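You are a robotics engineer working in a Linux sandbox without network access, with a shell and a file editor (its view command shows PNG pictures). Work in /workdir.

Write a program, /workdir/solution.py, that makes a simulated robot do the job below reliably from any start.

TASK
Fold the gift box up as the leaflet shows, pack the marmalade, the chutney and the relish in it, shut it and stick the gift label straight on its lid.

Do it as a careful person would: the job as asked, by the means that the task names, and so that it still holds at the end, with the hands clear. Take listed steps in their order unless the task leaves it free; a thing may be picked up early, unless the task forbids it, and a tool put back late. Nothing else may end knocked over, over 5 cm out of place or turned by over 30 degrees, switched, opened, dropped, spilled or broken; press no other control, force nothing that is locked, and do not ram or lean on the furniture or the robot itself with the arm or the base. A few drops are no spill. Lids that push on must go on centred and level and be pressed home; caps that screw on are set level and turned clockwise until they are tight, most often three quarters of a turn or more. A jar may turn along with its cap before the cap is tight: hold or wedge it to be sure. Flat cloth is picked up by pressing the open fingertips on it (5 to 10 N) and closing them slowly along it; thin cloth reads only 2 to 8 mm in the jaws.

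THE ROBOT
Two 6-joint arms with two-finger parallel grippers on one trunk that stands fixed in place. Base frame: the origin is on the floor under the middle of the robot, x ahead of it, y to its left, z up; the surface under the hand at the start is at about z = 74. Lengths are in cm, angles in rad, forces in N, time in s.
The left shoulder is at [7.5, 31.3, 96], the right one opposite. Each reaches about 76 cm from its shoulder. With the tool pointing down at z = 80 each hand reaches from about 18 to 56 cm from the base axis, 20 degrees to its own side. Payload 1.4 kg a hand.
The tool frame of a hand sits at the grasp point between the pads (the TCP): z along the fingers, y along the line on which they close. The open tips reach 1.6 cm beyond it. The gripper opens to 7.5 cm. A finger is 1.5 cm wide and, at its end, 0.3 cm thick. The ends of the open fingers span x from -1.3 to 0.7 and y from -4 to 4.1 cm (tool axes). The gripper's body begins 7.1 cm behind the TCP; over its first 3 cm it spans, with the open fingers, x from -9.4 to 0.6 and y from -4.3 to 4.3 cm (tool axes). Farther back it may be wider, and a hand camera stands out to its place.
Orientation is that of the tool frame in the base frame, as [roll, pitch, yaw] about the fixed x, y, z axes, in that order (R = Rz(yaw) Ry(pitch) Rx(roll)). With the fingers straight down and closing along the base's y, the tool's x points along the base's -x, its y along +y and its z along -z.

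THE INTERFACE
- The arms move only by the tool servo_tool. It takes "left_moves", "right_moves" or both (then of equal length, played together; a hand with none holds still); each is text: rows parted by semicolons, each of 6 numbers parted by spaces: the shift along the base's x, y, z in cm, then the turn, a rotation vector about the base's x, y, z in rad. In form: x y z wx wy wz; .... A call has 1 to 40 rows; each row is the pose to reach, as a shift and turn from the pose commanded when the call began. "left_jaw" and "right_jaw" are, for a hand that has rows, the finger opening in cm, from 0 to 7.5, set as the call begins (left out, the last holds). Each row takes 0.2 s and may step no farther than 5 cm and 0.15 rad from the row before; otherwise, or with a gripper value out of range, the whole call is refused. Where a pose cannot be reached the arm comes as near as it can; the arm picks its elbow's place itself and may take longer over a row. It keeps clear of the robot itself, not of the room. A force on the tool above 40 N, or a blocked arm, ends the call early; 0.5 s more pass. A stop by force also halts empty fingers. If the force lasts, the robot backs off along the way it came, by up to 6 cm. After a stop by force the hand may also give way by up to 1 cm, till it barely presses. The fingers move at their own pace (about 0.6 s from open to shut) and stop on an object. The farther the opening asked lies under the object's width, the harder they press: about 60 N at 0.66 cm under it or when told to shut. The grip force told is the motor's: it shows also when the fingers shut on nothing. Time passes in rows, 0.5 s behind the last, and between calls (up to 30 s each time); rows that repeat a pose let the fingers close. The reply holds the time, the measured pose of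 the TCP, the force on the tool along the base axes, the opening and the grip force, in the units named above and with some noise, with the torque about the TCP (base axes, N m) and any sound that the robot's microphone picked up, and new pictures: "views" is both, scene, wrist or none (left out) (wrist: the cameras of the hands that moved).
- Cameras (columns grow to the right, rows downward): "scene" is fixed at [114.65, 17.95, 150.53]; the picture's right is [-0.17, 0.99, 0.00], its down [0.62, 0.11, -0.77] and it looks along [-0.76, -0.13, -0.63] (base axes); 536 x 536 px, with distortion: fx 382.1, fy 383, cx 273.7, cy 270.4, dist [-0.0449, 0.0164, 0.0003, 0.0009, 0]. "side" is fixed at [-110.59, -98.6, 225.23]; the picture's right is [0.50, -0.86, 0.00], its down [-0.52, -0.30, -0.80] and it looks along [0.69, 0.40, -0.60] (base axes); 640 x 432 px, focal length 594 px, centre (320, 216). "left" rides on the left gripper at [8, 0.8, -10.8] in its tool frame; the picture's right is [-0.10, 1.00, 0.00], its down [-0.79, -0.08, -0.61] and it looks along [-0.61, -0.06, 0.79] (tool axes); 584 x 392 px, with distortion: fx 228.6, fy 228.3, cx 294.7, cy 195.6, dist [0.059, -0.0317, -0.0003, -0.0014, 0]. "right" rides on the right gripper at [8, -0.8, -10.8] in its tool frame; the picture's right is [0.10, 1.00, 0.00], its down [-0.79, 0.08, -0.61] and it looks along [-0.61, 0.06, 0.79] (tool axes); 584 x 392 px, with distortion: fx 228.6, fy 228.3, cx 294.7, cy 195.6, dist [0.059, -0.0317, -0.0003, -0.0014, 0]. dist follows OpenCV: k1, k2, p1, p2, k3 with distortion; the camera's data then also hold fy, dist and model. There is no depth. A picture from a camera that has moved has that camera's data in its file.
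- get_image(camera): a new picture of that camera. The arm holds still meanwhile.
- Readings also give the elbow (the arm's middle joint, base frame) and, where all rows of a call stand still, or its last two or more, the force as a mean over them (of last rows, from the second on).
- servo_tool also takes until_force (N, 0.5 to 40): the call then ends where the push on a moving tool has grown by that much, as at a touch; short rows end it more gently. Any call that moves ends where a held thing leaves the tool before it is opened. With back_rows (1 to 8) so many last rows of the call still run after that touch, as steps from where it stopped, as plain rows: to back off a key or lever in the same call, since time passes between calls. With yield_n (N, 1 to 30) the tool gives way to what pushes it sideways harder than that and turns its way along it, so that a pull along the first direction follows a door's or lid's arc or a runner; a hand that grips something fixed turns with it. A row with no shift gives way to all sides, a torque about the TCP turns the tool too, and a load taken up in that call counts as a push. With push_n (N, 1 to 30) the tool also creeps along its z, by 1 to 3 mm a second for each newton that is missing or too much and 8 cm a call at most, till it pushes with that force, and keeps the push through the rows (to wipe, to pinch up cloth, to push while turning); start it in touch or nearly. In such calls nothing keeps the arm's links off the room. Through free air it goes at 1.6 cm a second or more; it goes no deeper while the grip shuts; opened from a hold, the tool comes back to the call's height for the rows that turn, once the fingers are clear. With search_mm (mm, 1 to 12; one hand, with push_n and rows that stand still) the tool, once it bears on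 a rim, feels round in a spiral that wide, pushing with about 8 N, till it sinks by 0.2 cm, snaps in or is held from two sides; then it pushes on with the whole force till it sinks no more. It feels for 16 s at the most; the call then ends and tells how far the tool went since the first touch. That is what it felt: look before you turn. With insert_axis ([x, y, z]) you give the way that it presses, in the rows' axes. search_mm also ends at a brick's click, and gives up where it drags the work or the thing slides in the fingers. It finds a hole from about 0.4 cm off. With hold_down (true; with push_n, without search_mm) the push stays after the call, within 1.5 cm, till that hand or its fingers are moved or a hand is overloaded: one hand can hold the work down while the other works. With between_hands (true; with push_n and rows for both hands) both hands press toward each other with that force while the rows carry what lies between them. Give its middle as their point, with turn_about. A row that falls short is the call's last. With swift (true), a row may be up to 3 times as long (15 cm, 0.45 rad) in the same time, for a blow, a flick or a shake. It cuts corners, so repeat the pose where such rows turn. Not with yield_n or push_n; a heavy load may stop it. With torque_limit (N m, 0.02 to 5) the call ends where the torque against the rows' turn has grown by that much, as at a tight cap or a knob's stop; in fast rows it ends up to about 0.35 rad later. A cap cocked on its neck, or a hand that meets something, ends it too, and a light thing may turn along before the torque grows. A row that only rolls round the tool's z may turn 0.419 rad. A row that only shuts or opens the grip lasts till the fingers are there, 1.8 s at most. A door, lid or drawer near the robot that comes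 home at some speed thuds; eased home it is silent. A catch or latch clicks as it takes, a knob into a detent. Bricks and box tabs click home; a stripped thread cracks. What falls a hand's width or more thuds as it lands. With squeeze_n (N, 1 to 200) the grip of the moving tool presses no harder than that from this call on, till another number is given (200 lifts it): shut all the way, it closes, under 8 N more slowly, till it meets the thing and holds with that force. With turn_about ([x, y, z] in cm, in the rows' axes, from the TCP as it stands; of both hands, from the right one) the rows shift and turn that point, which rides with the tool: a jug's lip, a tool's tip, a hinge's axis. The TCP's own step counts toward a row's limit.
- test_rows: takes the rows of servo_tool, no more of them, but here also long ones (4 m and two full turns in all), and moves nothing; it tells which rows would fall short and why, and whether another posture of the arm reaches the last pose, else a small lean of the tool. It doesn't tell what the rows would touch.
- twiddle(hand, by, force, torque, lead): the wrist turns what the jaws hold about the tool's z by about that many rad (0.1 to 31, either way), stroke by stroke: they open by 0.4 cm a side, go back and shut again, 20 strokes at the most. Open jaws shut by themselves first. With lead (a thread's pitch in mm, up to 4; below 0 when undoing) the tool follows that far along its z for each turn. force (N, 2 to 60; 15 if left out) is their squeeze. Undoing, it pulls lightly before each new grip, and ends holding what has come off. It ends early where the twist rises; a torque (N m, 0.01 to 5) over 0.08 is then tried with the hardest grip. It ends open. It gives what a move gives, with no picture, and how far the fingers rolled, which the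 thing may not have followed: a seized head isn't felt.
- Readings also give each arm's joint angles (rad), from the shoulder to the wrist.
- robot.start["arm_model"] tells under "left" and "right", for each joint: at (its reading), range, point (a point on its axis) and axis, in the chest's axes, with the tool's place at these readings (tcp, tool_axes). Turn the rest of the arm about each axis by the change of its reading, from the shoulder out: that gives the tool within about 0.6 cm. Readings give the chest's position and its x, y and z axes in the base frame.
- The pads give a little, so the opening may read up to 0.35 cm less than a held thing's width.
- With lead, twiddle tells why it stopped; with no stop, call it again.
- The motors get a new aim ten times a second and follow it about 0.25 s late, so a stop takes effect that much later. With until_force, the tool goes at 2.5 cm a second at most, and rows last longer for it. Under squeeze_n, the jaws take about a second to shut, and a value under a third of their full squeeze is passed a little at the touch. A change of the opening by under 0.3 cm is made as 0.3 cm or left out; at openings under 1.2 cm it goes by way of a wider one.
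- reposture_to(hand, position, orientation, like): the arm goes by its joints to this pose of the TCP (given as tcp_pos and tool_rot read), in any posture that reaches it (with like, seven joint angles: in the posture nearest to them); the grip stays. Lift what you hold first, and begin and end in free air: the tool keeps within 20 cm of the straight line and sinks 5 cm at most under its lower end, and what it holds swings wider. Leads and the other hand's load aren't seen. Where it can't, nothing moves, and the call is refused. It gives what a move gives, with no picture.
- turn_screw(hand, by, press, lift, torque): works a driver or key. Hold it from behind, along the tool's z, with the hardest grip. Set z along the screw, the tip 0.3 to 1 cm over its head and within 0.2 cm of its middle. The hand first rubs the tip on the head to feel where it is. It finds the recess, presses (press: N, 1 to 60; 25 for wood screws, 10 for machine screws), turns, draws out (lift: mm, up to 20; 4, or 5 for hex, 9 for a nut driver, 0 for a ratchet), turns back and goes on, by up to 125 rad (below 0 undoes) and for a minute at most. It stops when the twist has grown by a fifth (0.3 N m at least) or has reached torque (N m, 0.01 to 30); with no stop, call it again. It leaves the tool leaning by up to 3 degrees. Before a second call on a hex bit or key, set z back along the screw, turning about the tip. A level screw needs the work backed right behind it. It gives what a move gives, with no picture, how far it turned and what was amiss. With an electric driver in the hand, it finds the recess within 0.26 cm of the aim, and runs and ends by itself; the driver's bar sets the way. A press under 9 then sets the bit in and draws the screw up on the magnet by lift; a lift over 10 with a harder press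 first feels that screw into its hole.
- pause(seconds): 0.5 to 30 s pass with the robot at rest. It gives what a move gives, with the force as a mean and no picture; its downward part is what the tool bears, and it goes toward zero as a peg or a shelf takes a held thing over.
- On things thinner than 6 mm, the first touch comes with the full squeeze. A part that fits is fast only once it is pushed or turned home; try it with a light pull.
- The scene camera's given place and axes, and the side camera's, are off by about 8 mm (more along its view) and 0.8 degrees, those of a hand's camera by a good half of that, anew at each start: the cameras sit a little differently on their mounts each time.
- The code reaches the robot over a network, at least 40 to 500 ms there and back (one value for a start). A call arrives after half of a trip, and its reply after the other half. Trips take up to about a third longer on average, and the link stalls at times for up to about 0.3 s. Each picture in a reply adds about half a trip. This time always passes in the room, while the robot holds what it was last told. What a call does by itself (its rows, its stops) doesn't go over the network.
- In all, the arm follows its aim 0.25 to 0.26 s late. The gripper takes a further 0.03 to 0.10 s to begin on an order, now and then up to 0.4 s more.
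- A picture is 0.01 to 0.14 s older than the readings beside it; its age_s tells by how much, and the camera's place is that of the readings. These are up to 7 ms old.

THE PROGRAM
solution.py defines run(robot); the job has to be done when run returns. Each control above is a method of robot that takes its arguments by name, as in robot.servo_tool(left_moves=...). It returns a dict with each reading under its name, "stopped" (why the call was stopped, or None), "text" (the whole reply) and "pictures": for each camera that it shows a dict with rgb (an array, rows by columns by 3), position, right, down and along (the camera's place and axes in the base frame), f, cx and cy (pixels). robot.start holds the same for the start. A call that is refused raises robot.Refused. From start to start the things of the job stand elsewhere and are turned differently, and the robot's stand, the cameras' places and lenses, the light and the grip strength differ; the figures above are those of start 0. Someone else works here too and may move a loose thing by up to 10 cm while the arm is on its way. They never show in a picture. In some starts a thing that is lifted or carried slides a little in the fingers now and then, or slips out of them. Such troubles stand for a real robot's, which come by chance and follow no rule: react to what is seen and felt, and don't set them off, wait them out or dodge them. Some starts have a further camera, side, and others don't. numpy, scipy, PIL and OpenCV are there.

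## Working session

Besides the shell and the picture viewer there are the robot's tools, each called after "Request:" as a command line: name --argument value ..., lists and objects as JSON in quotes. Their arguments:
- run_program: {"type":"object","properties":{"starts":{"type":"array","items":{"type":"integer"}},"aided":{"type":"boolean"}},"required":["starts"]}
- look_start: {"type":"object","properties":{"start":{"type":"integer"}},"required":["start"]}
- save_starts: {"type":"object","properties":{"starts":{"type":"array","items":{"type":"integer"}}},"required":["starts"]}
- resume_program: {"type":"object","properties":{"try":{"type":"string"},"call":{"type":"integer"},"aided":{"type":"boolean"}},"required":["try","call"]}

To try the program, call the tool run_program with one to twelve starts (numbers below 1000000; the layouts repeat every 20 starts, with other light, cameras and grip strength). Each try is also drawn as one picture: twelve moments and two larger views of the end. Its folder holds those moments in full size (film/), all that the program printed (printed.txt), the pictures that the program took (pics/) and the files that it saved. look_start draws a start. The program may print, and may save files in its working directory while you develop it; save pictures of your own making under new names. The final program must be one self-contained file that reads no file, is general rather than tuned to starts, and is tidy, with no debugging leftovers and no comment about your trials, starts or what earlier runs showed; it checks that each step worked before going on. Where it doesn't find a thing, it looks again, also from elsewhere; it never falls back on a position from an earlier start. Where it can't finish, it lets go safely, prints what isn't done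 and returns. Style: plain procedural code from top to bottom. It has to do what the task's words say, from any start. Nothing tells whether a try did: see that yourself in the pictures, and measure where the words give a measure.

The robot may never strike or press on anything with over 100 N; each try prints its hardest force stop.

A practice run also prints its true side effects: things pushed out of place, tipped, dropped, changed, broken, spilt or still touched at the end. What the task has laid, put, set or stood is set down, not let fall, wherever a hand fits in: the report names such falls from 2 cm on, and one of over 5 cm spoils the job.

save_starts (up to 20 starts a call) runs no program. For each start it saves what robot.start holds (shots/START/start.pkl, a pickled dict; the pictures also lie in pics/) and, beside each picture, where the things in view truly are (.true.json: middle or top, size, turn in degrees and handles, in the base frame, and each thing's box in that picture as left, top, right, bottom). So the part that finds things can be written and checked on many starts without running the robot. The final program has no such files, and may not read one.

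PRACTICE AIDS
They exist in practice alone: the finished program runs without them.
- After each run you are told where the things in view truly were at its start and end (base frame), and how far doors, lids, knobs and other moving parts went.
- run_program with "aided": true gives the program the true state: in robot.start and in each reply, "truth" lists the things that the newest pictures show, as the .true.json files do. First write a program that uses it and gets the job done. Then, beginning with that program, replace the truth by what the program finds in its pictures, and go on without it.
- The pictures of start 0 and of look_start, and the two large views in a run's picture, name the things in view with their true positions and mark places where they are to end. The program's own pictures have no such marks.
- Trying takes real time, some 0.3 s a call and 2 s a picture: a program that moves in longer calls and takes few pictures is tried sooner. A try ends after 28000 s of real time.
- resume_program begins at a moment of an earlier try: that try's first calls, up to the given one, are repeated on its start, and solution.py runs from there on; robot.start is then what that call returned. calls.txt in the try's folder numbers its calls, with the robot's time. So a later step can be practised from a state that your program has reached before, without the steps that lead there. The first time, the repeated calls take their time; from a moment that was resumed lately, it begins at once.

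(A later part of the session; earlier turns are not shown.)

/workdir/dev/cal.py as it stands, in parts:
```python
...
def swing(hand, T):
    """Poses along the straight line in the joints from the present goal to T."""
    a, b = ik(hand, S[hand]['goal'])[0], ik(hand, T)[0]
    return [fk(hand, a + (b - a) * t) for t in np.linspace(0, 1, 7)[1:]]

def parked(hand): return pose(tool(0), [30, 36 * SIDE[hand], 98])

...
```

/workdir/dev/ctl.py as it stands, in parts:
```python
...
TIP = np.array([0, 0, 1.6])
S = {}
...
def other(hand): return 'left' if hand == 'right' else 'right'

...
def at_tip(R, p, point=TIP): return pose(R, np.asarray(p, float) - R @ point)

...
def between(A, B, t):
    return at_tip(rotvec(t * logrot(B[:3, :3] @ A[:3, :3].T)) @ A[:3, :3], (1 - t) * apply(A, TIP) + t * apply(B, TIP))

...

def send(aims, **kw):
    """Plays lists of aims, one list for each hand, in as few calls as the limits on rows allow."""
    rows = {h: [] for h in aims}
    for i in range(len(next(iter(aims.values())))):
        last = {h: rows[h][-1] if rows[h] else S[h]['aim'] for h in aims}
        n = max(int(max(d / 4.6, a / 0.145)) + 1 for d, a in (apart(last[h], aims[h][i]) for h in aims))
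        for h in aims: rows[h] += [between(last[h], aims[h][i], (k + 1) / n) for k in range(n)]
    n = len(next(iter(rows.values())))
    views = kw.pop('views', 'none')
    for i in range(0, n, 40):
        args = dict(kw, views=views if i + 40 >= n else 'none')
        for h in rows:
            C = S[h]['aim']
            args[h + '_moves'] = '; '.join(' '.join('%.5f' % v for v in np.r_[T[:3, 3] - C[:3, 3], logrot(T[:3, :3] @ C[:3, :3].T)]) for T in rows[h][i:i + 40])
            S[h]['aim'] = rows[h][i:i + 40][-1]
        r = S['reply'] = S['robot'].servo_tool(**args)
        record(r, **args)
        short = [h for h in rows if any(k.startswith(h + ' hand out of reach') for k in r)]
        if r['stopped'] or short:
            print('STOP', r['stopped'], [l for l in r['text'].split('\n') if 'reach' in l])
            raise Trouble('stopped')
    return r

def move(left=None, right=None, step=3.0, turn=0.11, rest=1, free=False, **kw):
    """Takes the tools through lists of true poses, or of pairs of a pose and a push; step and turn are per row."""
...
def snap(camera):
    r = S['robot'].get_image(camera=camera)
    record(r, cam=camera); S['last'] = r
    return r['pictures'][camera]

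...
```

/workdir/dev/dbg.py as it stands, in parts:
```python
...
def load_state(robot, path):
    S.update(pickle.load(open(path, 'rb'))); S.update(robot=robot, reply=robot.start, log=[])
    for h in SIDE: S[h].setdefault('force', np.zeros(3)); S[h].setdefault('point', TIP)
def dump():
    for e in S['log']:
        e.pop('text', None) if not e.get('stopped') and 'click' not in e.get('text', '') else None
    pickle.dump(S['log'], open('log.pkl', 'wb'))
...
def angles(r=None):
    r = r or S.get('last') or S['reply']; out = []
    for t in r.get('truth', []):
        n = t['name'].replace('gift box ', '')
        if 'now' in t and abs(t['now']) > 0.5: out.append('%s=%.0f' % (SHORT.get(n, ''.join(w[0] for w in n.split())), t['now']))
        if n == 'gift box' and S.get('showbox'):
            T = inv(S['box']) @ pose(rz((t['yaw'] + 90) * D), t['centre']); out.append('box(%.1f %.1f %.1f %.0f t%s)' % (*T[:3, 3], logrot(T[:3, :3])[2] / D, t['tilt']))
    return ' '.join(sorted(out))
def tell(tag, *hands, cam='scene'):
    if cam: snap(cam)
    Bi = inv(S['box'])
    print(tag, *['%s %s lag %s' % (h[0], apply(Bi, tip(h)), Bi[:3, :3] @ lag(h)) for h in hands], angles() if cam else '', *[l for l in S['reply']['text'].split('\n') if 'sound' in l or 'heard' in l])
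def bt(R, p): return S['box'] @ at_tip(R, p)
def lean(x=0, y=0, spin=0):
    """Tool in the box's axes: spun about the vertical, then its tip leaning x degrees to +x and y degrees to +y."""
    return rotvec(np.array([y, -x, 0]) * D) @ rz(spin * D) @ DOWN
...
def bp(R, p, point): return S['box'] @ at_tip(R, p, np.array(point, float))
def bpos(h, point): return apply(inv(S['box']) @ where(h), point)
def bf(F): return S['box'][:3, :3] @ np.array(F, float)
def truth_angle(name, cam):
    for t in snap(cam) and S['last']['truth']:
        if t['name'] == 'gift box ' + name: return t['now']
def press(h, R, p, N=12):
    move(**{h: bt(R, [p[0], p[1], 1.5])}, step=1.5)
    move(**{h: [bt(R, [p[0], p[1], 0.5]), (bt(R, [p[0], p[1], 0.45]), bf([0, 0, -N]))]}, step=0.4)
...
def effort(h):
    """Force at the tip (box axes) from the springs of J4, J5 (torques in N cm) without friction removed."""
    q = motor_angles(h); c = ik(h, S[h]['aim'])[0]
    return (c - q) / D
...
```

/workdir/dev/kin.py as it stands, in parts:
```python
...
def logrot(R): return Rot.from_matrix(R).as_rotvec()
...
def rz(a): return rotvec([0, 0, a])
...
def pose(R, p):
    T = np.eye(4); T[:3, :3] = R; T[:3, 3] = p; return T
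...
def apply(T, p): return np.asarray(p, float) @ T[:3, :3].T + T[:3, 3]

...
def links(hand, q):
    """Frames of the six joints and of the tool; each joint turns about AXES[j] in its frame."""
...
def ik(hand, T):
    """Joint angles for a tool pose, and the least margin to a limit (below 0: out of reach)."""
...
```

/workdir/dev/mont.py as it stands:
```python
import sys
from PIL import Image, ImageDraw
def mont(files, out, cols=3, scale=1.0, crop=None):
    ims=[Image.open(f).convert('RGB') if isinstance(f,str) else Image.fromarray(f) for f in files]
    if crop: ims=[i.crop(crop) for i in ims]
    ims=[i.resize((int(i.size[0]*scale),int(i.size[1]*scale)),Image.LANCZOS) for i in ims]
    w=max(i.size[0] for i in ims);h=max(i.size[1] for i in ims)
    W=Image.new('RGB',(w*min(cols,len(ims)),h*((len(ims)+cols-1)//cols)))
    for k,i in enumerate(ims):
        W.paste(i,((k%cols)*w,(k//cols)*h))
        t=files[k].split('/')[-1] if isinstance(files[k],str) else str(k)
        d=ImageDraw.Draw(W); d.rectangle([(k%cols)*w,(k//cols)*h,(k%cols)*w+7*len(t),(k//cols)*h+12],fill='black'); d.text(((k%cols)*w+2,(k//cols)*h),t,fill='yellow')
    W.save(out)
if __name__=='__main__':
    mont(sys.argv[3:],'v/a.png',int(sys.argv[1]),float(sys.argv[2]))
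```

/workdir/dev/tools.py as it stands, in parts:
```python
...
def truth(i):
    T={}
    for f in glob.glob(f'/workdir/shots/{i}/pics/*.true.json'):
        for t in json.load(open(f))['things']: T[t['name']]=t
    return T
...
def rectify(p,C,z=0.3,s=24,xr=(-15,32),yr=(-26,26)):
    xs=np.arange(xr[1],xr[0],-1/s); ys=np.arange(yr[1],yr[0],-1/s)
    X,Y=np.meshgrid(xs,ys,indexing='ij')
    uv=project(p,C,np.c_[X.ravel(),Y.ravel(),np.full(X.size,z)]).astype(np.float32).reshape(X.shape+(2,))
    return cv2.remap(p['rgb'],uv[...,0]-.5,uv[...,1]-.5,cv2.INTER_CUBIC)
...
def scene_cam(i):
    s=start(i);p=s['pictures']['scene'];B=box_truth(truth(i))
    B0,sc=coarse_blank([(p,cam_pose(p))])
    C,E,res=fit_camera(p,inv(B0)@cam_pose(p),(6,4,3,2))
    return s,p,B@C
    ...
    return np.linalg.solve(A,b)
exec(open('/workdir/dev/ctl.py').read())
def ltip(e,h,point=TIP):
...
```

Request:
resume_program --try "runs/006_start6" --call 17 --aided true

```text
start 6: the program ran to its end; ended at 99 s after 25 calls; force stops 0; side effects: jam box is still touched; picture: runs/019_start6/film.png
truly, at the start (base frame, cm): gift box middle [41.3, -3.1, 74.1], turned -89.0 degrees; marmalade middle [39.5, 31.5, 76.7], turned -92.0 degrees; gift box inside top [41.7, -3.0, 74.3], turned -89.0 degrees; chutney middle [47.7, 32.5, 76.7], turned -83.0 degrees; relish middle [55.8, 33.5, 76.7], turned -74.0 degrees; gift label middle [53.3, -37.6, 81.5], turned -80.0 degrees; gift box left inner wall middle [40.9, 17.1, 74.1], turned to 0.0 degrees (shut 90.0, open 0.0); gift box left wall top middle [41.0, 13.6, 74.1], turned to 0.0 degrees (shut 90.0, open 0.0); gift box left front ear middle [32.3, 8.7, 74.1], turned to -0.0 degrees (shut 90.0, open 0.0);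 gift box left outer wall middle [41.0, 10.0, 74.1], turned to -0.0 degrees (shut 90.0, open 0.0); label feeder middle [57.3, -36.9, 77.7], turned -80.0 degrees; jar tray middle [47.7, 32.5, 74.6], turned -83.0 degrees; gift box right inner wall middle [41.8, -23.3, 74.1], turned to 0.0 degrees (shut 90.0, open 0.0); gift box left back ear middle [49.8, 9.1, 74.1], turned to 0.0 degrees (shut 90.0, open 0.0); gift box right wall top middle [41.7, -19.7, 74.1], turned to 0.0 degrees (shut 90.0, open 0.0); gift box front wall middle [32.4, -3.3, 74.1], turned to 0.0 degrees (shut 90.0, open 0.0)
truly, at the end (base frame, cm): gift box middle [41.7, -3.2, 74.1], turned -87.0 degrees; marmalade middle [39.5, 31.5, 76.7], turned -92.0 degrees; gift box inside top [42.1, -3.1, 74.3], turned -87.0 degrees; chutney middle [47.7, 32.5, 76.7], turned -83.0 degrees; relish middle [55.8, 33.5, 76.7], turned -74.0 degrees; gift label middle [53.3, -37.6, 81.5], turned -80.0 degrees; gift box left outer wall middle [41.0, 9.9, 74.2], turned to 0.0 degrees (shut 90.0, open 0.0); gift box back wall middle [50.6, -2.7, 74.2], turned to 0.0 degrees (shut 90.0, open 0.0); gift box left back ear middle [49.8, 9.3, 74.2], turned to 0.0 degrees (shut 90.0, open 0.0); gift box front wall middle [32.8, -3.6, 74.2], turned to 0.2 degrees (shut 90.0, open 0.0); gift box left wall top middle [40.8, 13.5, 74.2], turned to -0.0 degrees (shut 90.0, open 0.0); gift box right front ear middle [33.6, -15.6, 74.2], turned to 0.0 degrees (shut 90.0, open 0.0); gift box left front ear middle [32.3, 8.4, 74.2], turned to 0.0 degrees (shut 90.0, open 0.0); gift box left inner wall middle [40.6, 17.0, 74.2], turned to -0.0 degrees (shut 90.0, open 0.0); gift box left lid wing middle [58.7, 8.8, 74.2], turned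 to 0.0 degrees (shut 90.0, open 0.0); gift box lid middle [59.3, -2.2, 74.2], turned to -0.0 degrees (shut 90.0, open 0.0)
truly, parts that move: gift box left inner wall turns from 90 (shut) to 0 (open) degrees: 0 at the start, 0 to 0 on the way, -0 at the end; gift box left wall top turns from 90 (shut) to 0 (open) degrees: 0 at the start, 0 to 0 on the way, -0 at the end; gift box left front ear turns from 90 (shut) to 0 (open) degrees: -0 at the start, -0 to -0 on the way, 0 at the end; gift box left outer wall turns from 90 (shut) to 0 (open) degrees: -0 at the start, -0 to -0 on the way, 0 at the end; gift box right inner wall turns from 90 (shut) to 0 (open) degrees: 0 at the start, 0 to 0 on the way, 0 at the end; gift box left back ear turns from 90 (shut) to 0 (open) degrees: 0 at the start, 0 to 0 on the way, 0 at the end; gift box right wall top turns from 90 (shut) to 0 (open) degrees: 0 at the start, 0 to 0 on the way, -0 at the end; gift box front wall turns from 90 (shut) to 0 (open) degrees: 0 at the start, 0 to 5.9 on the way, 0.2 at the end
[-12.8   -4.08   0.29]
[-11.68  -4.17   0.38]
[-11.63  -4.23   0.4 ]
4 [ 0.57 -0.33 -0.02] F=1 [-0.11 -2.25 -0.27 -5.9   4.21  0.  ]
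10 [ 0.59 -0.42 -0.07] F=6 [-0.17 -2.59 -0.26 -6.08  4.16 -0.2 ]
16 [3.65 1.18 1.12]  [ 0.32 -1.07  0.49 -0.69  1.18  0.39]
22 [3.51 0.94 0.92]  [ 0.47 -1.59  0.78 -0.93  1.11  0.81]
30 [3.13 0.78 0.81]  [ 0.57 -1.62  0.82 -0.94  1.21  0.63]
40 [1.76 0.45 0.57]  [ 0.39 -1.62  0.95 -1.23  1.    0.64]
50 [1.39 0.27 0.46]  [ 0.38 -1.48  0.82 -1.14  1.15 -0.58]
off
```

```bash
cd /workdir; python3 - <<'E'
s=open('dev/ctl.py').read()
s=s.replace("def send(aims, **kw):","def send(aims, gentle=False, **kw):")
s=s.replace("""        for h in aims: rows[h] += [between""","""        if gentle: n = max(n, *(int(np.abs(ik(h, last[h])[0] - ik(h, aims[h][i])[0])[:3].max() / (0.25 * D)) + 1 for h in aims))
        for h in aims: rows[h] += [between""")
open('dev/ctl.py','w').write(s)
E
cat > dev/e6.py <<'E'
def run(robot):
    load_state(robot, '/workdir/runs/006_start6/cal.pkl')
    try:
        RL = lean(0, -20, -80)
        move(left=swing('left', bt(RL, [3, 0, 8])))
        press('left', RL, [3, 0], 22)
        h, y = 'right', -3
        def arc(th, r=6.47, off=0): return [-5.65 - r * np.cos(th * D) - off * np.sin(th * D), y, .2 + r * np.sin(th * D) - off * np.cos(th * D)]
        for F, L in ((5.5, 5), (4.5, 5), (7, 4)):
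            R = lean(L, 0, 90); s = np.sign((R @ [0, 1, 0])[0]); pt = S[h]['point'] = np.array([0, -s * 3.75, 1.6])
            p = np.array([-12.5, y, 0]); up = np.array([0, 0, 1.])
            move(right=swing(h, bp(R, p + 2.5 * up, pt)), right_jaw=7.5)
            move(right=[bp(R, p + 1.2 * up, pt), bp(R, p + .3 * up, pt), (bp(R, p + .3 * up, pt), bf([0, 0, -4]))], step=.4); print(bpos(h, pt))
            for N in (4, 2, 0): move(right=(bp(R, arc(0), pt), bf([F, 0, -N])), step=.3, gentle=True); print(bpos(h, pt))
            for th in (4, 10, 16, 22, 30, 40, 50):
                R = lean(L + th * .5, 0, 90); P = min(.2 * th, 2); N = F if th < 35 else 3
                move(right=(bp(R, arc(th), pt), bf([N * np.cos(th * D) + P * np.sin(th * D), 0, -N * np.sin(th * D) + P * np.cos(th * D)])), step=.3, gentle=True); snap('scene'); print(th, bpos(h, pt) - arc(th), angles(), effort(h)[3:5])
                if (bpos(h, pt) - arc(th))[0] > 1.5: break
            move(right=bp(R, arc(40, 8), pt), step=1); tell('off')
            if truth_angle('front wall', 'scene') > 5: break
        else: return
        move(right=bp(R, arc(10, 8), pt), step=1, right_jaw=0); S[h]['point'] = TIP
        R = lean(30, 0, 90)
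        for th in (60, 75, 90, 105, 120, 135):
            move(right=[bt(R, arc(t, 5, .6)) for t in np.linspace(max(th - 70, 12), th, 6)], step=1); tell(th, 'right'); e = effort(h)
            move(right=[bt(R, arc(t, 5, .6)) for t in np.linspace(th, max(th - 70, 12), 5)], step=1.5); tell('  off %s' % e[3])
        robot.pause(seconds=10); tell('10 s'); robot.pause(seconds=30); tell('40 s')
    finally:
        dump()
E
./mk dev/e6.py
```

```text
(no output)
```

Request:
resume_program --try "runs/006_start6" --call 17 --aided true

```text
start 6: the program crashed; ended at 81 s after 4 calls; force stops 0; side effects: jam box is still touched; picture: runs/020_start6/film.png
truly, at the start (base frame, cm): gift box middle [41.3, -3.1, 74.1], turned -89.0 degrees; marmalade middle [39.5, 31.5, 76.7], turned -92.0 degrees; gift box inside top [41.7, -3.0, 74.3], turned -89.0 degrees; chutney middle [47.7, 32.5, 76.7], turned -83.0 degrees; relish middle [55.8, 33.5, 76.7], turned -74.0 degrees; gift label middle [53.3, -37.6, 81.5], turned -80.0 degrees; gift box left inner wall middle [40.9, 17.1, 74.1], turned to 0.0 degrees (shut 90.0, open 0.0); gift box left wall top middle [41.0, 13.6, 74.1], turned to 0.0 degrees (shut 90.0, open 0.0); gift box left front ear middle [32.3, 8.7, 74.1], turned to -0.0 degrees (shut 90.0, open 0.0); gift box left outer wall middle [41.0, 10.0, 74.1], turned to -0.0 degrees (shut 90.0, open 0.0); label feeder middle [57.3, -36.9, 77.7], turned -80.0 degrees; jar tray middle [47.7, 32.5, 74.6], turned -83.0 degrees; gift box right inner wall middle [41.8, -23.3, 74.1], turned to 0.0 degrees (shut 90.0, open 0.0); gift box left back ear middle [49.8, 9.1, 74.1], turned to 0.0 degrees (shut 90.0, open 0.0); gift box right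 wall top middle [41.7, -19.7, 74.1], turned to 0.0 degrees (shut 90.0, open 0.0); gift box front wall middle [32.4, -3.3, 74.1], turned to 0.0 degrees (shut 90.0, open 0.0)
truly, at the end (base frame, cm): gift box middle [41.3, -3.1, 74.1], turned -89.0 degrees; marmalade middle [39.5, 31.5, 76.7], turned -92.0 degrees; gift box inside top [41.7, -3.0, 74.3], turned -89.0 degrees; chutney middle [47.7, 32.5, 76.7], turned -83.0 degrees; relish middle [55.8, 33.5, 76.7], turned -74.0 degrees; gift label middle [53.3, -37.6, 81.5], turned -80.0 degrees; gift box back wall middle [50.2, -2.9, 74.1], turned to 0.0 degrees (shut 90.0, open 0.0); gift box right outer wall middle [41.6, -16.2, 74.1], turned to 0.0 degrees (shut 90.0, open 0.0); gift box right front ear middle [32.8, -15.2, 74.1], turned to -0.0 degrees (shut 90.0, open 0.0); gift box right wall top middle [41.7, -19.7, 74.2], turned to -0.0 degrees (shut 90.0, open 0.0); gift box front wall middle [32.4, -3.3, 74.1], turned to -0.0 degrees (shut 90.0, open 0.0); gift box left back ear middle [49.8, 9.1, 74.1], turned to 0.0 degrees (shut 90.0, open 0.0); gift box left outer wall middle [41.0, 10.0, 74.1], turned to 0.0 degrees (shut 90.0, open 0.0); gift box right inner wall middle [41.8, -23.3, 74.2], turned to -0.0 degrees (shut 90.0, open 0.0); gift box right back ear middle [50.3, -14.9, 74.1], turned to 0.0 degrees (shut 90.0, open 0.0); gift box lid middle [59.0, -2.7, 74.1], turned to -0.0 degrees (shut 90.0, open 0.0)
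truly, parts that move: gift box left inner wall turns from 90 (shut) to 0 (open) degrees: 0 at the start, 0 to 0 on the way, 0 at the end; gift box left wall top turns from 90 (shut) to 0 (open) degrees: 0 at the start, 0 to 0 on the way, 0 at the end; gift box left front ear turns from 90 (shut) to 0 (open) degrees: -0 at the start, -0 to -0 on the way, 0 at the end; gift box left outer wall turns from 90 (shut) to 0 (open) degrees: -0 at the start, -0 to -0 on the way, 0 at the end; gift box right inner wall turns from 90 (shut) to 0 (open) degrees: 0 at the start, 0 to 0 on the way, -0 at the end; gift box left back ear turns from 90 (shut) to 0 (open) degrees: 0 at the start, 0 to 0 on the way, 0 at the end; gift box right wall top turns from 90 (shut) to 0 (open) degrees: 0 at the start, 0 to 0 on the way, -0 at the end; gift box front wall turns from 90 (shut) to 0 (open) degrees: 0 at the start, 0 to 0 on the way, -0 at the end
STOP None ['right hand out of reach, approached as far as the arm can: row 15 (row 15: the arm would meet the other arm; short by 1.4 cm and 0.052 rad)']
Traceback (most recent call last):
  File "solution.py", line 472, in run
    move(right=swing(h, bp(R, p + 2.5 * up, pt)), right_jaw=7.5)
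    ~~~~^^^^^^^^^^^^^^^^^^^^^^^^^^^^^^^^^^^^^^^^^^^^^^^^^^^^^^^^
  File "solution.py", line 300, in move
    r = send(aims, **kw)
  File "solution.py", line 283, in send
    raise Trouble('stopped')
<run_path>.Trouble: stopped
```

```bash
cd /workdir; cat > dev/t6.py <<'E'
from tools import *
ims=[]
for i in range(20):
    s,p,C=scene_cam(i); T=truth(i); k=2.6
    im=rectify(p,C,74,k,(5,100),(-72,72)).copy()
    def px(P): P=np.array(P); return np.round(np.c_[(72-P[:,1])*k,(100-P[:,0])*k]).astype(np.int32)
    def rect(t,a,b,col): cv2.polylines(im,[px(apply(pose(rz(t['yaw']*D),t['centre']),[[a,b,0],[-a,b,0],[-a,-b,0],[a,-b,0]]))],True,col,1)
    if 'label feeder' in T: rect(T['label feeder'],6,6,(0,255,255))
    rect(T['gift label'],3,4.2,(0,0,255))
    if 'jar tray' in T: rect(T['jar tray'],5.5,13,(0,255,0))
    cv2.polylines(im,[px([[17,43],[17,-43]])],False,(255,255,0),1)
    for y in (30,-30): cv2.circle(im,tuple(px([[6,y]])[0].tolist()),int(49*k),(255,255,255),1)
    b=T['gift box']
    cv2.putText(im,'%d: %.0f %.0f %.0f'%(i,b['centre'][0],b['centre'][1],b['yaw']+90),(4,14),0,.5,(255,255,0),1,cv2.LINE_AA)
    ims.append(im)
Image.fromarray(np.vstack([np.hstack(ims[j:j+4]) for j in range(0,20,4)])).save('/workdir/v/layouts.png')
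E
cd dev; python3 t6.py
```

```text
(no output)
```

View /workdir/v/layouts.png

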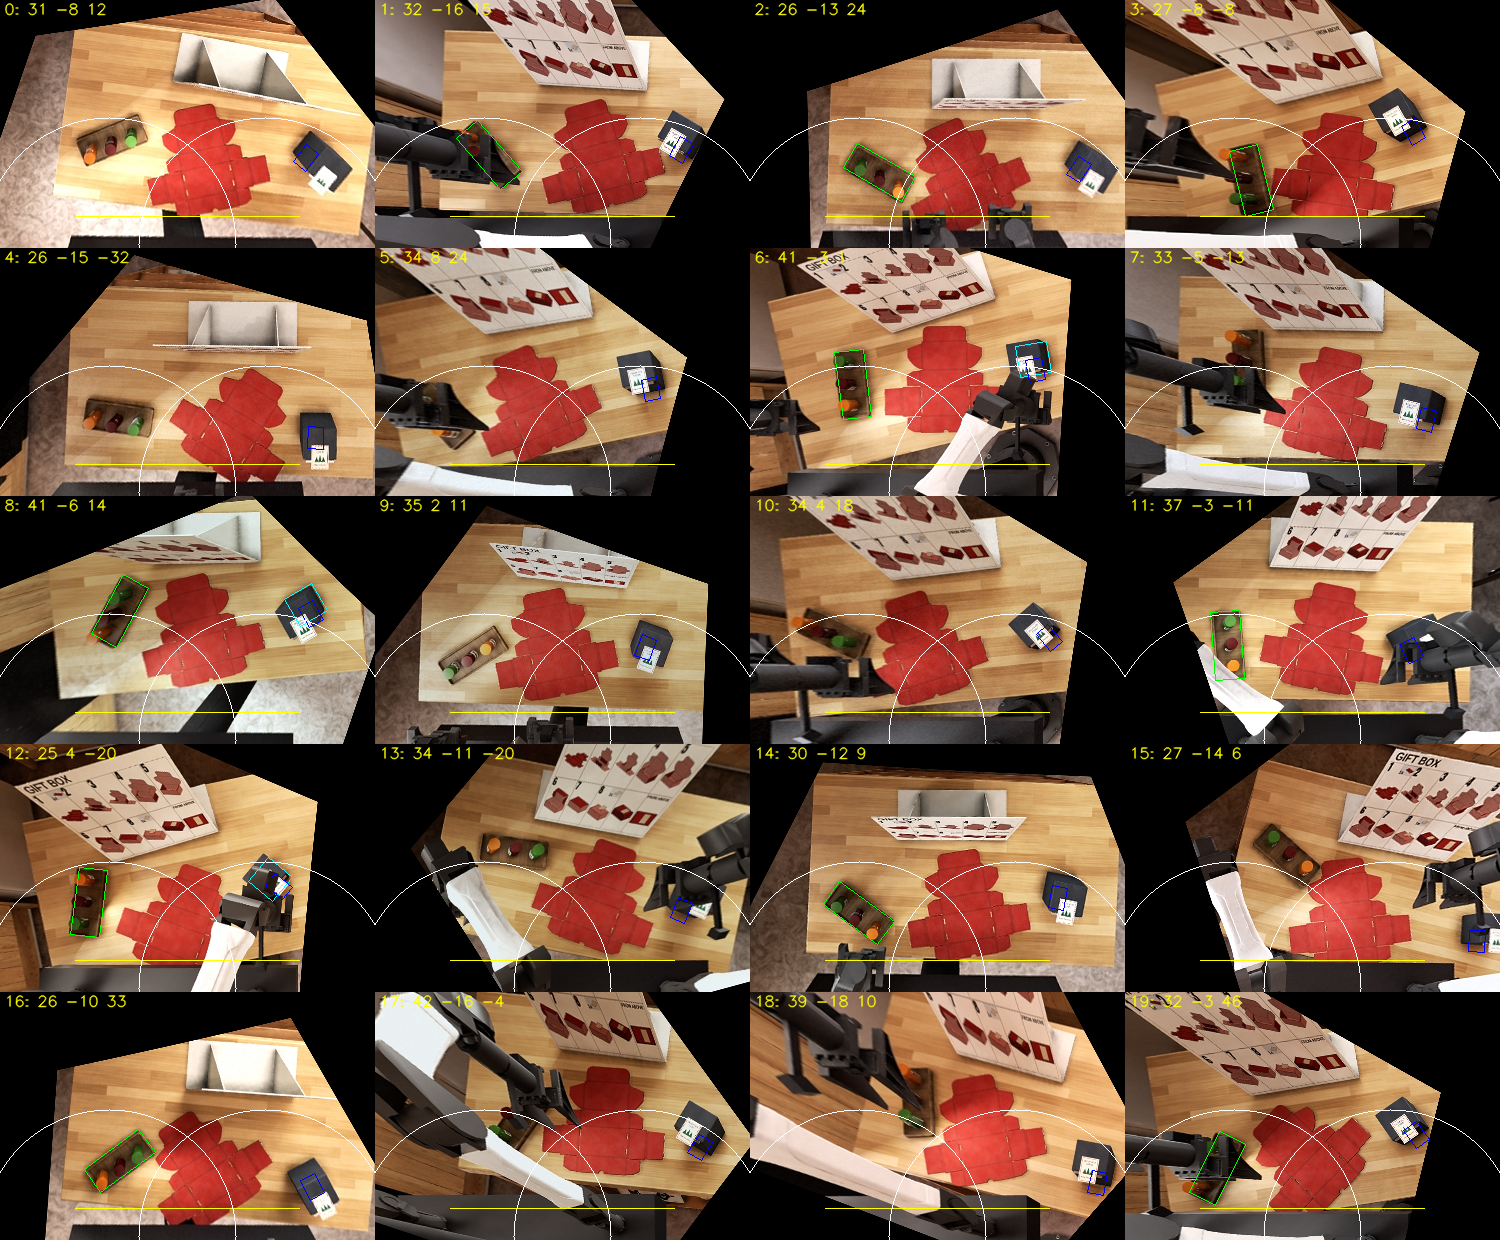

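```bash
cd /workdir; cat > dev/col.py <<'E'
def grid(xs, ys, zs, r): return [(x, y, z, r) for x in xs for y in ys for z in zs]

FINGER = np.array([(-.3, .15, 1.35, .3), (.3, .15, 1.35, .3), (-.8, .2, .5, .4), (.2, .2, .5, .4), (-1.7, .3, -.5, .45), (-.75, .3, -.5, .45), (.15, .3, -.5, .45),
                   (-2.9, .5, -1.8, .6), (-1.4, .5, -1.8, .6), (0, .5, -1.8, .6), (-4.2, .7, -3.3, .9), (-2.2, .7, -3.3, .9), (-.3, .7, -3.3, .9), (-5.8, 1, -4.9, 1.1), (-3.2, 1, -4.9, 1.1), (-.6, 1, -4.9, 1.1)])
PALM = np.array(grid([-8, -5.6, -3.2, -.8], [-2.9, 0, 2.9], [-7.1], 1.7) + grid([-4.4], [0], [-10.5, -13.5, -16.6], 3.3) + grid([1, 3.5, 6], [0], [-10.5], 1.3) + [(8.5, 0, -11.8, 2.2)])
ARM = {2: np.array([(0, 0, 0, 4.2)] + grid([4, 8, 12, 16, 20], [0], [6], 3.6) + [(24.5, 0, 6, 4.2)]), 3: np.array([(3.7, 0, 2, 3.5), (7.4, 0, 4.5, 3.5)])}

def spheres(hand, q, jaw):
    """Middles and radii of spheres that cover the arm from its elbow on; the fingers come first."""
    L = links(hand, q)
    finger = FINGER + np.outer(np.clip(1 + (FINGER[:, 2] + 2) / 14, 0, 1), [0, jaw / 2, 0, 0])
    parts = [(6, finger), (6, finger * [1, -1, 1, 1]), (6, PALM), (3, ARM[3]), (2, ARM[2])]
    return np.concatenate([np.c_[apply(L[k], b[:, :3]), b[:, 3]] for k, b in parts])

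def block(T, lo, hi): return T @ pose(np.eye(3), (np.array(lo) + hi) / 2), (np.array(hi, float) - lo) / 2

def block_gaps(balls, b):
    d = np.abs((balls[:, :3] - b[0][:3, 3]) @ b[0][:3, :3]) - b[1]
    return np.linalg.norm(np.maximum(d, 0), axis=1) + np.minimum(d.max(1), 0) - balls[:, 3]

def ball_gaps(a, b): return np.linalg.norm(a[:, None, :3] - b[None, :, :3], axis=2) - a[:, 3:] - b[:, 3]

PLATFORM = block(np.eye(4), [-8, -43, 80], [17, 43, 86])
E
sed -i 's#dev/ctl.py dev/cal.py#dev/col.py dev/ctl.py dev/cal.py#' mk
cat > dev/e7.py <<'E'
import re
def run(robot):
    load_state(robot, '/workdir/runs/006_start6/cal.pkl')
    rng = np.random.default_rng(0); out = []
    def rand(h, p):
        while True:
            T = at_tip(lean(*rng.uniform(-35, 35, 2), rng.uniform(-180, 180)), p)
            if ik(h, T)[1] > .1: return T
    def rows(h, Ts):
        C = S[h]['aim']; return '; '.join(' '.join('%.5f' % v for v in np.r_[T[:3, 3] - C[:3, 3], logrot(T[:3, :3] @ C[:3, :3].T)]) for T in Ts)
    for k in range(16):
        if k < 12:
            TL = rand('left', [36, 6, 80]); move(left=swing('left', TL))
        elif k == 12: move(left=swing('left', parked('left')))
        for j in range(8):
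            for tries in range(200):
                if k < 12:
                    a = np.array([36, -24, 82]) + rng.uniform(-8, 8, 3) * [1, .3, .6]; b = np.array([36, 8, 80]) + rng.uniform(-6, 6, 3) * [1, 0, .6]
                else:
                    a = np.array([36, rng.uniform(-40, 0), rng.uniform(74.5, 80)]); b = a - [24, 0, 0]
                A = rand('right', a); Ts = [at_tip(A[:3, :3], a + (b - a) * t) for t in np.linspace(0, 1, 35)]
                if min(ik('right', T)[1] for T in Ts[:28]) > .03: break
            pre = [between(S['right']['aim'], A, t) for t in (.25, .5, .75)]
            r = robot.test_rows(right_moves=rows('right', pre + Ts))
            if k in (0, 12) and j == 0: print(r['text'][:900], [x for x in r if x != 'text'])
            out.append((k, ik('left', S['left']['aim'])[0], Ts, r['text']))
    pickle.dump(out, open('oracle.pkl', 'wb'))
E
./mk dev/e7.py
```

```text
(no output)
```

Request:
resume_program --try "runs/006_start6" --call 17

```text
start 6: the program ran to its end; ended at 143 s after 141 calls; force stops 0; side effects: none; picture: runs/021_start6/film.png
truly, at the start (base frame, cm): gift box middle [41.3, -3.1, 74.1], turned -89.0 degrees; marmalade middle [39.5, 31.5, 76.7], turned -92.0 degrees; gift box inside top [41.7, -3.0, 74.3], turned -89.0 degrees; chutney middle [47.7, 32.5, 76.7], turned -83.0 degrees; relish middle [55.8, 33.5, 76.7], turned -74.0 degrees; gift label middle [53.3, -37.6, 81.5], turned -80.0 degrees; gift box left inner wall middle [40.9, 17.1, 74.1], turned to 0.0 degrees (shut 90.0, open 0.0); gift box left wall top middle [41.0, 13.6, 74.1], turned to 0.0 degrees (shut 90.0, open 0.0); gift box left front ear middle [32.3, 8.7, 74.1], turned to -0.0 degrees (shut 90.0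, open 0.0); gift box left outer wall middle [41.0, 10.0, 74.1], turned to -0.0 degrees (shut 90.0, open 0.0); label feeder middle [57.3, -36.9, 77.7], turned -80.0 degrees; jar tray middle [47.7, 32.5, 74.6], turned -83.0 degrees; gift box right inner wall middle [41.8, -23.3, 74.1], turned to 0.0 degrees (shut 90.0, open 0.0); gift box left back ear middle [49.8, 9.1, 74.1], turned to 0.0 degrees (shut 90.0, open 0.0); gift box right wall top middle [41.7, -19.7, 74.1], turned to 0.0 degrees (shut 90.0, open 0.0); gift box front wall middle [32.4, -3.3, 74.1], turned to 0.0 degrees (shut 90.0, open 0.0)
truly, at the end (base frame, cm): gift box middle [41.7, -5.1, 74.2], turned -84.0 degrees; marmalade middle [39.5, 31.5, 76.7], turned -92.0 degrees; gift box inside top [42.1, -5.1, 74.3], turned -84.0 degrees; chutney middle [47.7, 32.5, 76.7], turned -83.0 degrees; relish middle [55.8, 33.5, 76.7], turned -74.0 degrees; gift label middle [53.3, -37.6, 81.5], turned -80.0 degrees; gift box right inner wall middle [43.7, -25.2, 74.2], turned to 0.0 degrees (shut 90.0, open 0.0); gift box right front ear middle [34.2, -17.9, 74.2], turned to 0.0 degrees (shut 90.0, open 0.0); jar tray middle [47.7, 32.5, 74.6], turned -83.0 degrees; gift box right wall top middle [43.3, -21.7, 74.2], turned to 0.0 degrees (shut 90.0, open 0.0); gift box right outer wall middle [43.0, -18.2, 74.2], turned to 0.0 degrees (shut 90.0, open 0.0); gift box left inner wall middle [39.8, 15.0, 74.2], turned to 0.0 degrees (shut 90.0, open 0.0); label feeder middle [57.3, -36.9, 77.7], turned -80.0 degrees; gift box left wall top middle [40.1, 11.5, 74.2], turned to 0.0 degrees (shut 90.0, open 0.0); gift box right back ear middle [51.6, -16.2, 74.2], turned to 0.0 degrees (shut 90.0, open 0.0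); gift box front wall middle [32.9, -6.0, 74.2], turned to 0.0 degrees (shut 90.0, open 0.0)
truly, parts that move: gift box left inner wall turns from 90 (shut) to 0 (open) degrees: 0 at the start, 0 to 0 on the way, 0 at the end; gift box left wall top turns from 90 (shut) to 0 (open) degrees: 0 at the start, 0 to 0 on the way, 0 at the end; gift box left front ear turns from 90 (shut) to 0 (open) degrees: -0 at the start, -0 to 0.1 on the way, 0.1 at the end; gift box left outer wall turns from 90 (shut) to 0 (open) degrees: -0 at the start, -0 to -0 on the way, -0 at the end; gift box right inner wall turns from 90 (shut) to 0 (open) degrees: 0 at the start, 0 to 0 on the way, 0 at the end; gift box left back ear turns from 90 (shut) to 0 (open) degrees: 0 at the start, 0 to 0 on the way, 0 at the end; gift box right wall top turns from 90 (shut) to 0 (open) degrees: 0 at the start, 0 to 0 on the way, 0 at the end; gift box front wall turns from 90 (shut) to 0 (open) degrees: 0 at the start, 0 to 0 on the way, 0 at the end
right hand would fall short: row 20, 21, 22, 23, 24, 25, 26, 27, 28, 29, 30, 31, 32, 33, 34, 35, 36, 37, 38 (row 20: the arm would meet the other arm; short by 0.5 cm and 0.0 rad; no clear posture reaches the last pose from here; it does with the tool turned by [-0.122, -0.192, -0.122] rad about the base axes) ['stopped', 'right hand would fall short', 'pictures']
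right hand would fall short: row 31, 32, 33, 34, 35, 36, 37, 38 (row 31: the arm would meet the robot's body; short by 0.6 cm and 0.0 rad; no clear posture reaches the last pose from here) ['stopped', 'right hand would fall short', 'pictures']
```

```bash
cd /workdir; echo "exec(open('/workdir/dev/col.py').read())" >> dev/tools.py; cat > dev/t7.py <<'E'
from tools import *
import re
O=pickle.load(open('/workdir/runs/021_start6/oracle.pkl','rb'))
names=['fin']*32+['palm']*12+['mot']*3+['stalk']*3+['cam']+['w']*2+['fore']*7
res=[]
for k,qL,Ts,text in O:
    m=re.search(r'\(row (\d+): ([^;]*); short by ([\d.]+) cm and ([\d.]+)',text)
    BL=spheres('left',qL,0)
    def gap(T):
        b=spheres('right',ik('right',T)[0],0)
        if k<12:
            g=ball_gaps(b,BL); i,j=np.unravel_index(g.argmin(),g.shape); return g.min(),names[i],names[j]
        g=block_gaps(b,PLATFORM); return g.min(),names[g.argmin()],'plat'
    if not m: print(k,'free %.1f'%min(gap(T)[0] for T in Ts)); continue
    i=int(m[1])-4
    if i<1 or 'meet' not in m[2]: continue
    res.append((gap(Ts[i-1])[0],*gap(Ts[i]),m[3]))
for r in sorted(res,key=lambda r:(r[3]=='plat',r[1])): print('%.1f %.1f %s-%s'%r[:4],end=' | ')
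E
cd dev; python3 t7.py
```

```text
1 free 2.7
4 free 2.3
4 free 1.3
6 free 1.3
6 free 1.3
6 free -2.2
6 free -0.4
7 free 0.5
8 free -0.9
8 free 2.1
8 free -3.4
8 free -1.0
8 free -2.5
9 free -2.9
9 free -1.4
9 free -0.4
9 free -0.6
9 free -2.8
10 free -1.2
10 free 4.2
10 free -2.5
11 free -0.9
11 free -0.2
11 free 1.1
11 free 3.1
11 free -2.9
-2.4 -3.4 palm-mot | -3.1 -3.4 mot-cam | -2.4 -3.2 mot-palm | -2.7 -2.7 palm-palm | -2.0 -2.6 palm-stalk | -1.7 -2.6 palm-palm | -2.1 -2.6 mot-cam | -2.1 -2.5 palm-palm | -2.4 -2.4 palm-palm | -1.5 -2.3 palm-palm | -2.5 -2.3 palm-stalk | -1.4 -2.0 cam-mot | -1.4 -1.9 cam-w | -0.9 -1.9 cam-mot | -1.5 -1.9 stalk-stalk | -1.2 -1.8 palm-palm | -1.0 -1.8 cam-w | -1.7 -1.8 palm-fin | -1.7 -1.8 mot-palm | -0.7 -1.7 palm-palm | -0.9 -1.6 palm-mot | -0.8 -1.6 cam-w | -1.7 -1.6 mot-cam | -0.8 -1.6 w-cam | -0.7 -1.6 mot-cam | -1.3 -1.5 palm-cam | -0.7 -1.5 cam-palm | -0.6 -1.4 cam-mot | -0.7 -1.4 w-cam | -0.5 -1.3 mot-cam | -0.8 -1.3 palm-palm | -1.6 -1.3 stalk-cam | -0.1 -0.8 palm-fin | 0.1 -0.7 mot-palm | -0.4 -0.7 palm-palm | 0.4 -0.5 palm-palm | -0.0 -0.5 palm-mot | -0.0 -0.5 palm-palm | 0.5 -0.4 palm-palm | -0.1 -0.2 palm-palm | 0.5 -0.2 palm-palm | 0.9 -0.0 stalk-cam | 0.7 0.0 palm-palm | 0.6 0.1 w-cam | 1.0 0.5 mot-cam | 1.5 0.5 w-fore | 1.5 0.6 palm-mot | 1.7 0.8 palm-palm | 1.7 0.9 w-palm | 1.5 0.9 w-w | 1.7 0.9 palm-stalk | 1.7 1.2 cam-w | 2.1 1.3 mot-w | 1.9 1.3 palm-w | 2.2 1.4 palm-stalk | 2.1 1.5 w-w | 2.7 1.8 w-w | 2.8 1.9 w-w | -1.5 -2.2 cam-plat | -1.3 -2.0 palm-plat | -1.3 -2.0 palm-plat | -1.1 -1.8 palm-plat | -1.1 -1.8 palm-plat | -1.1 -1.8 cam-plat | -1.1 -1.8 palm-plat | -1.0 -1.7 cam-plat | -1.0 -1.7 palm-plat | -0.9 -1.6 palm-plat | -0.9 -1.6 cam-plat | -0.9 -1.6 cam-plat | -0.9 -1.6 palm-plat | -0.8 -1.5 palm-plat |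 -0.7 -1.4 palm-plat | -0.7 -1.4 palm-plat | -0.6 -1.3 palm-plat | -0.6 -1.3 palm-plat | -0.8 -1.3 palm-plat | -0.5 -1.2 palm-plat | -0.4 -1.1 palm-plat | -0.4 -1.1 palm-plat | -0.4 -1.1 fin-plat | -0.5 -1.0 fin-plat | -1.0 -1.0 palm-plat | -0.2 -0.9 fin-plat | -0.2 -0.8 fin-plat | -0.1 -0.8 palm-plat | -0.2 -0.6 fin-plat | 0.2 -0.5 palm-plat | 0.0 -0.5 fin-plat | 1.8 1.2 palm-plat | 
```

```bash
cd /workdir
sed -i 's/(3.7, 0, 2, 3.5), (7.4, 0, 4.5, 3.5)/(3.7, 0, 2, 4.2), (7.4, 0, 4.5, 4.2)/' dev/col.py
cat >> dev/dbg.py <<'E'
def holder(h, poses, jaw, spots):
    o = other(h); W = np.concatenate([spheres(o, ik(o, T)[0], jaw) for T in poses]); best = (-99,)
    for p in spots:
        for lx in range(-30, 31, 10):
            for ly in range(-30, 31, 10):
                for sp in range(-180, 180, 30):
                    R = lean(lx, ly, sp); q, m = ik(h, bt(R, [*p, .4]))
                    if m < .1: continue
                    b = spheres(h, q, 0)
                    g = min(ball_gaps(b, W).min() - 2, block_gaps(b, PLATFORM).min(), (b[14:16, 2] - b[14:16, 3]).min() - 75.5)
                    sc = min(g, 1) - .02 * np.hypot(lx, ly) - .05 * np.hypot(*(np.array(p) - spots[0]))
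                    if sc > best[0]: best = (sc, R, p, (lx, ly, sp, g))
    print('holder', best[2:]); return best[1:3]
E
python3 - <<'E'
s=open('/workdir/dev/e6.py').read()
a=s.index("        RL = lean"); b=s.index("        h, y =")
s=s[:a]+s[b:]
s=s.replace("        for F, L in","""        RL, P = holder('left', [bp(lean(5 + t / 2, 0, 90), arc(t), [0, 3.75 * np.sign((lean(0, 0, 90) @ [0, -1, 0])[0]), 1.6]) for t in (0, 25, 50)], 7.5, [(x, y) for x in (0, 2, 4) for y in (-2, 1, 4)])
        move(left=swing('left', bt(RL, [*P, 8])))
        press('left', RL, P, 22)
        for F, L in""")
open('/workdir/dev/e6.py','w').write(s)
E
./mk dev/e6.py
```

```text
(no output)
```

Request:
resume_program --try "runs/006_start6" --call 17 --aided true

```text
start 6: the program crashed; ended at 86 s after 5 calls; force stops 1, the hardest at 41 N; side effects: jam box is still touched; picture: runs/022_start6/film.png
truly, at the start (base frame, cm): gift box middle [41.3, -3.1, 74.1], turned -89.0 degrees; marmalade middle [39.5, 31.5, 76.7], turned -92.0 degrees; gift box inside top [41.7, -3.0, 74.3], turned -89.0 degrees; chutney middle [47.7, 32.5, 76.7], turned -83.0 degrees; relish middle [55.8, 33.5, 76.7], turned -74.0 degrees; gift label middle [53.3, -37.6, 81.5], turned -80.0 degrees; gift box left inner wall middle [40.9, 17.1, 74.1], turned to 0.0 degrees (shut 90.0, open 0.0); gift box left wall top middle [41.0, 13.6, 74.1], turned to 0.0 degrees (shut 90.0, open 0.0); gift box left front ear middle [32.3, 8.7, 74.1], turned to -0.0 degrees (shut 90.0, open 0.0); gift box left outer wall middle [41.0, 10.0, 74.1], turned to -0.0 degrees (shut 90.0, open 0.0); label feeder middle [57.3, -36.9, 77.7], turned -80.0 degrees; jar tray middle [47.7, 32.5,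 74.6], turned -83.0 degrees; gift box right inner wall middle [41.8, -23.3, 74.1], turned to 0.0 degrees (shut 90.0, open 0.0); gift box left back ear middle [49.8, 9.1, 74.1], turned to 0.0 degrees (shut 90.0, open 0.0); gift box right wall top middle [41.7, -19.7, 74.1], turned to 0.0 degrees (shut 90.0, open 0.0); gift box front wall middle [32.4, -3.3, 74.1], turned to 0.0 degrees (shut 90.0, open 0.0)
truly, at the end (base frame, cm): gift box middle [41.3, -3.0, 74.1], turned -89.0 degrees; marmalade middle [39.5, 31.5, 76.7], turned -92.0 degrees; gift box inside top [41.7, -3.0, 74.3], turned -89.0 degrees; chutney middle [47.7, 32.5, 76.7], turned -83.0 degrees; relish middle [55.8, 33.5, 76.7], turned -74.0 degrees; gift label middle [53.3, -37.6, 81.5], turned -80.0 degrees; gift box back wall middle [50.2, -2.8, 74.2], turned to 0.0 degrees (shut 90.0, open 0.0); gift box right outer wall middle [41.6, -16.1, 74.2], turned to 0.0 degrees (shut 90.0, open 0.0); gift box right front ear middle [32.8, -15.2, 74.2], turned to 0.0 degrees (shut 90.0, open 0.0); gift box right wall top middle [41.7, -19.7, 74.2], turned to -0.0 degrees (shut 90.0, open 0.0); gift box left back ear middle [49.8, 9.2, 74.2], turned to 0.0 degrees (shut 90.0, open 0.0); gift box left outer wall middle [41.0, 10.1, 74.2], turned to 0.0 degrees (shut 90.0, open 0.0); gift box front wall middle [32.5, -3.2, 74.2], turned to 0.0 degrees (shut 90.0, open 0.0); gift box right inner wall middle [41.8, -23.2, 74.2], turned to -0.0 degrees (shut 90.0, open 0.0); gift box lid middle [59.0, -2.6, 74.2], turned to -0.0 degrees (shut 90.0, open 0.0); gift box right back ear middle [50.4, -14.8, 74.2], turned to 0.0 degrees (shut 90.0, open 0.0)
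truly, parts that move: gift box left inner wall turns from 90 (shut) to 0 (open) degrees: 0 at the start, 0 to 0 on the way, 0 at the end; gift box left wall top turns from 90 (shut) to 0 (open) degrees: 0 at the start, 0 to 0 on the way, -0 at the end; gift box left front ear turns from 90 (shut) to 0 (open) degrees: -0 at the start, -0 to -0 on the way, 0 at the end; gift box left outer wall turns from 90 (shut) to 0 (open) degrees: -0 at the start, -0 to -0 on the way, 0 at the end; gift box right inner wall turns from 90 (shut) to 0 (open) degrees: 0 at the start, 0 to 0 on the way, -0 at the end; gift box left back ear turns from 90 (shut) to 0 (open) degrees: 0 at the start, 0 to 0 on the way, 0 at the end; gift box right wall top turns from 90 (shut) to 0 (open) degrees: 0 at the start, 0 to 0 on the way, -0 at the end; gift box front wall turns from 90 (shut) to 0 (open) degrees: 0 at the start, 0 to 0 on the way, 0 at the end
holder ((4, 1), (0, 0, 60, np.float64(0.9392902522653954)))
STOP stopped in row 8 (right hand): the force on the tool passed its limit at 41 N (the readings are from after the stop) (hand on the other arm); the commanded pose is now the measured one []
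Traceback (most recent call last):
  File "solution.py", line 509, in run
    move(right=[bp(R, p + 1.2 * up, pt), bp(R, p + .3 * up, pt), (bp(R, p + .3 * up, pt), bf([0, 0, -4]))], step=.4); print(bpos(h, pt))
    ~~~~^^^^^^^^^^^^^^^^^^^^^^^^^^^^^^^^^^^^^^^^^^^^^^^^^^^^^^^^^^^^^^^^^^^^^^^^^^^^^^^^^^^^^^^^^^^^^^^^^^^^^^^^^^^^
  File "solution.py", line 323, in move
    r = send(aims, **kw)
  File "solution.py", line 306, in send
    raise Trouble('stopped')
<run_path>.Trouble: stopped
```

```bash
cd /workdir; ls runs/022_start6 runs/022_start6/film; cat runs/022_start6/calls.txt | tail -6 | cut -c1-200
```

```text
runs/022_start6:
calls.txt
film
film.png
log.pkl
printed.txt
solution.py

runs/022_start6/film:
00_62s.png
01_62s.png
02_67s.png
03_67s.png
04_67s.png
05_74s.png
06_74s.png
07_83s.png
08_83s.png
09_83s.png
10_86s.png
11_86s.png
17 67.3 s servo_tool
18 74.0 s servo_tool
19 75.8 s servo_tool
20 78.8 s servo_tool
21 83.3 s servo_tool
22 85.5 s servo_tool
```

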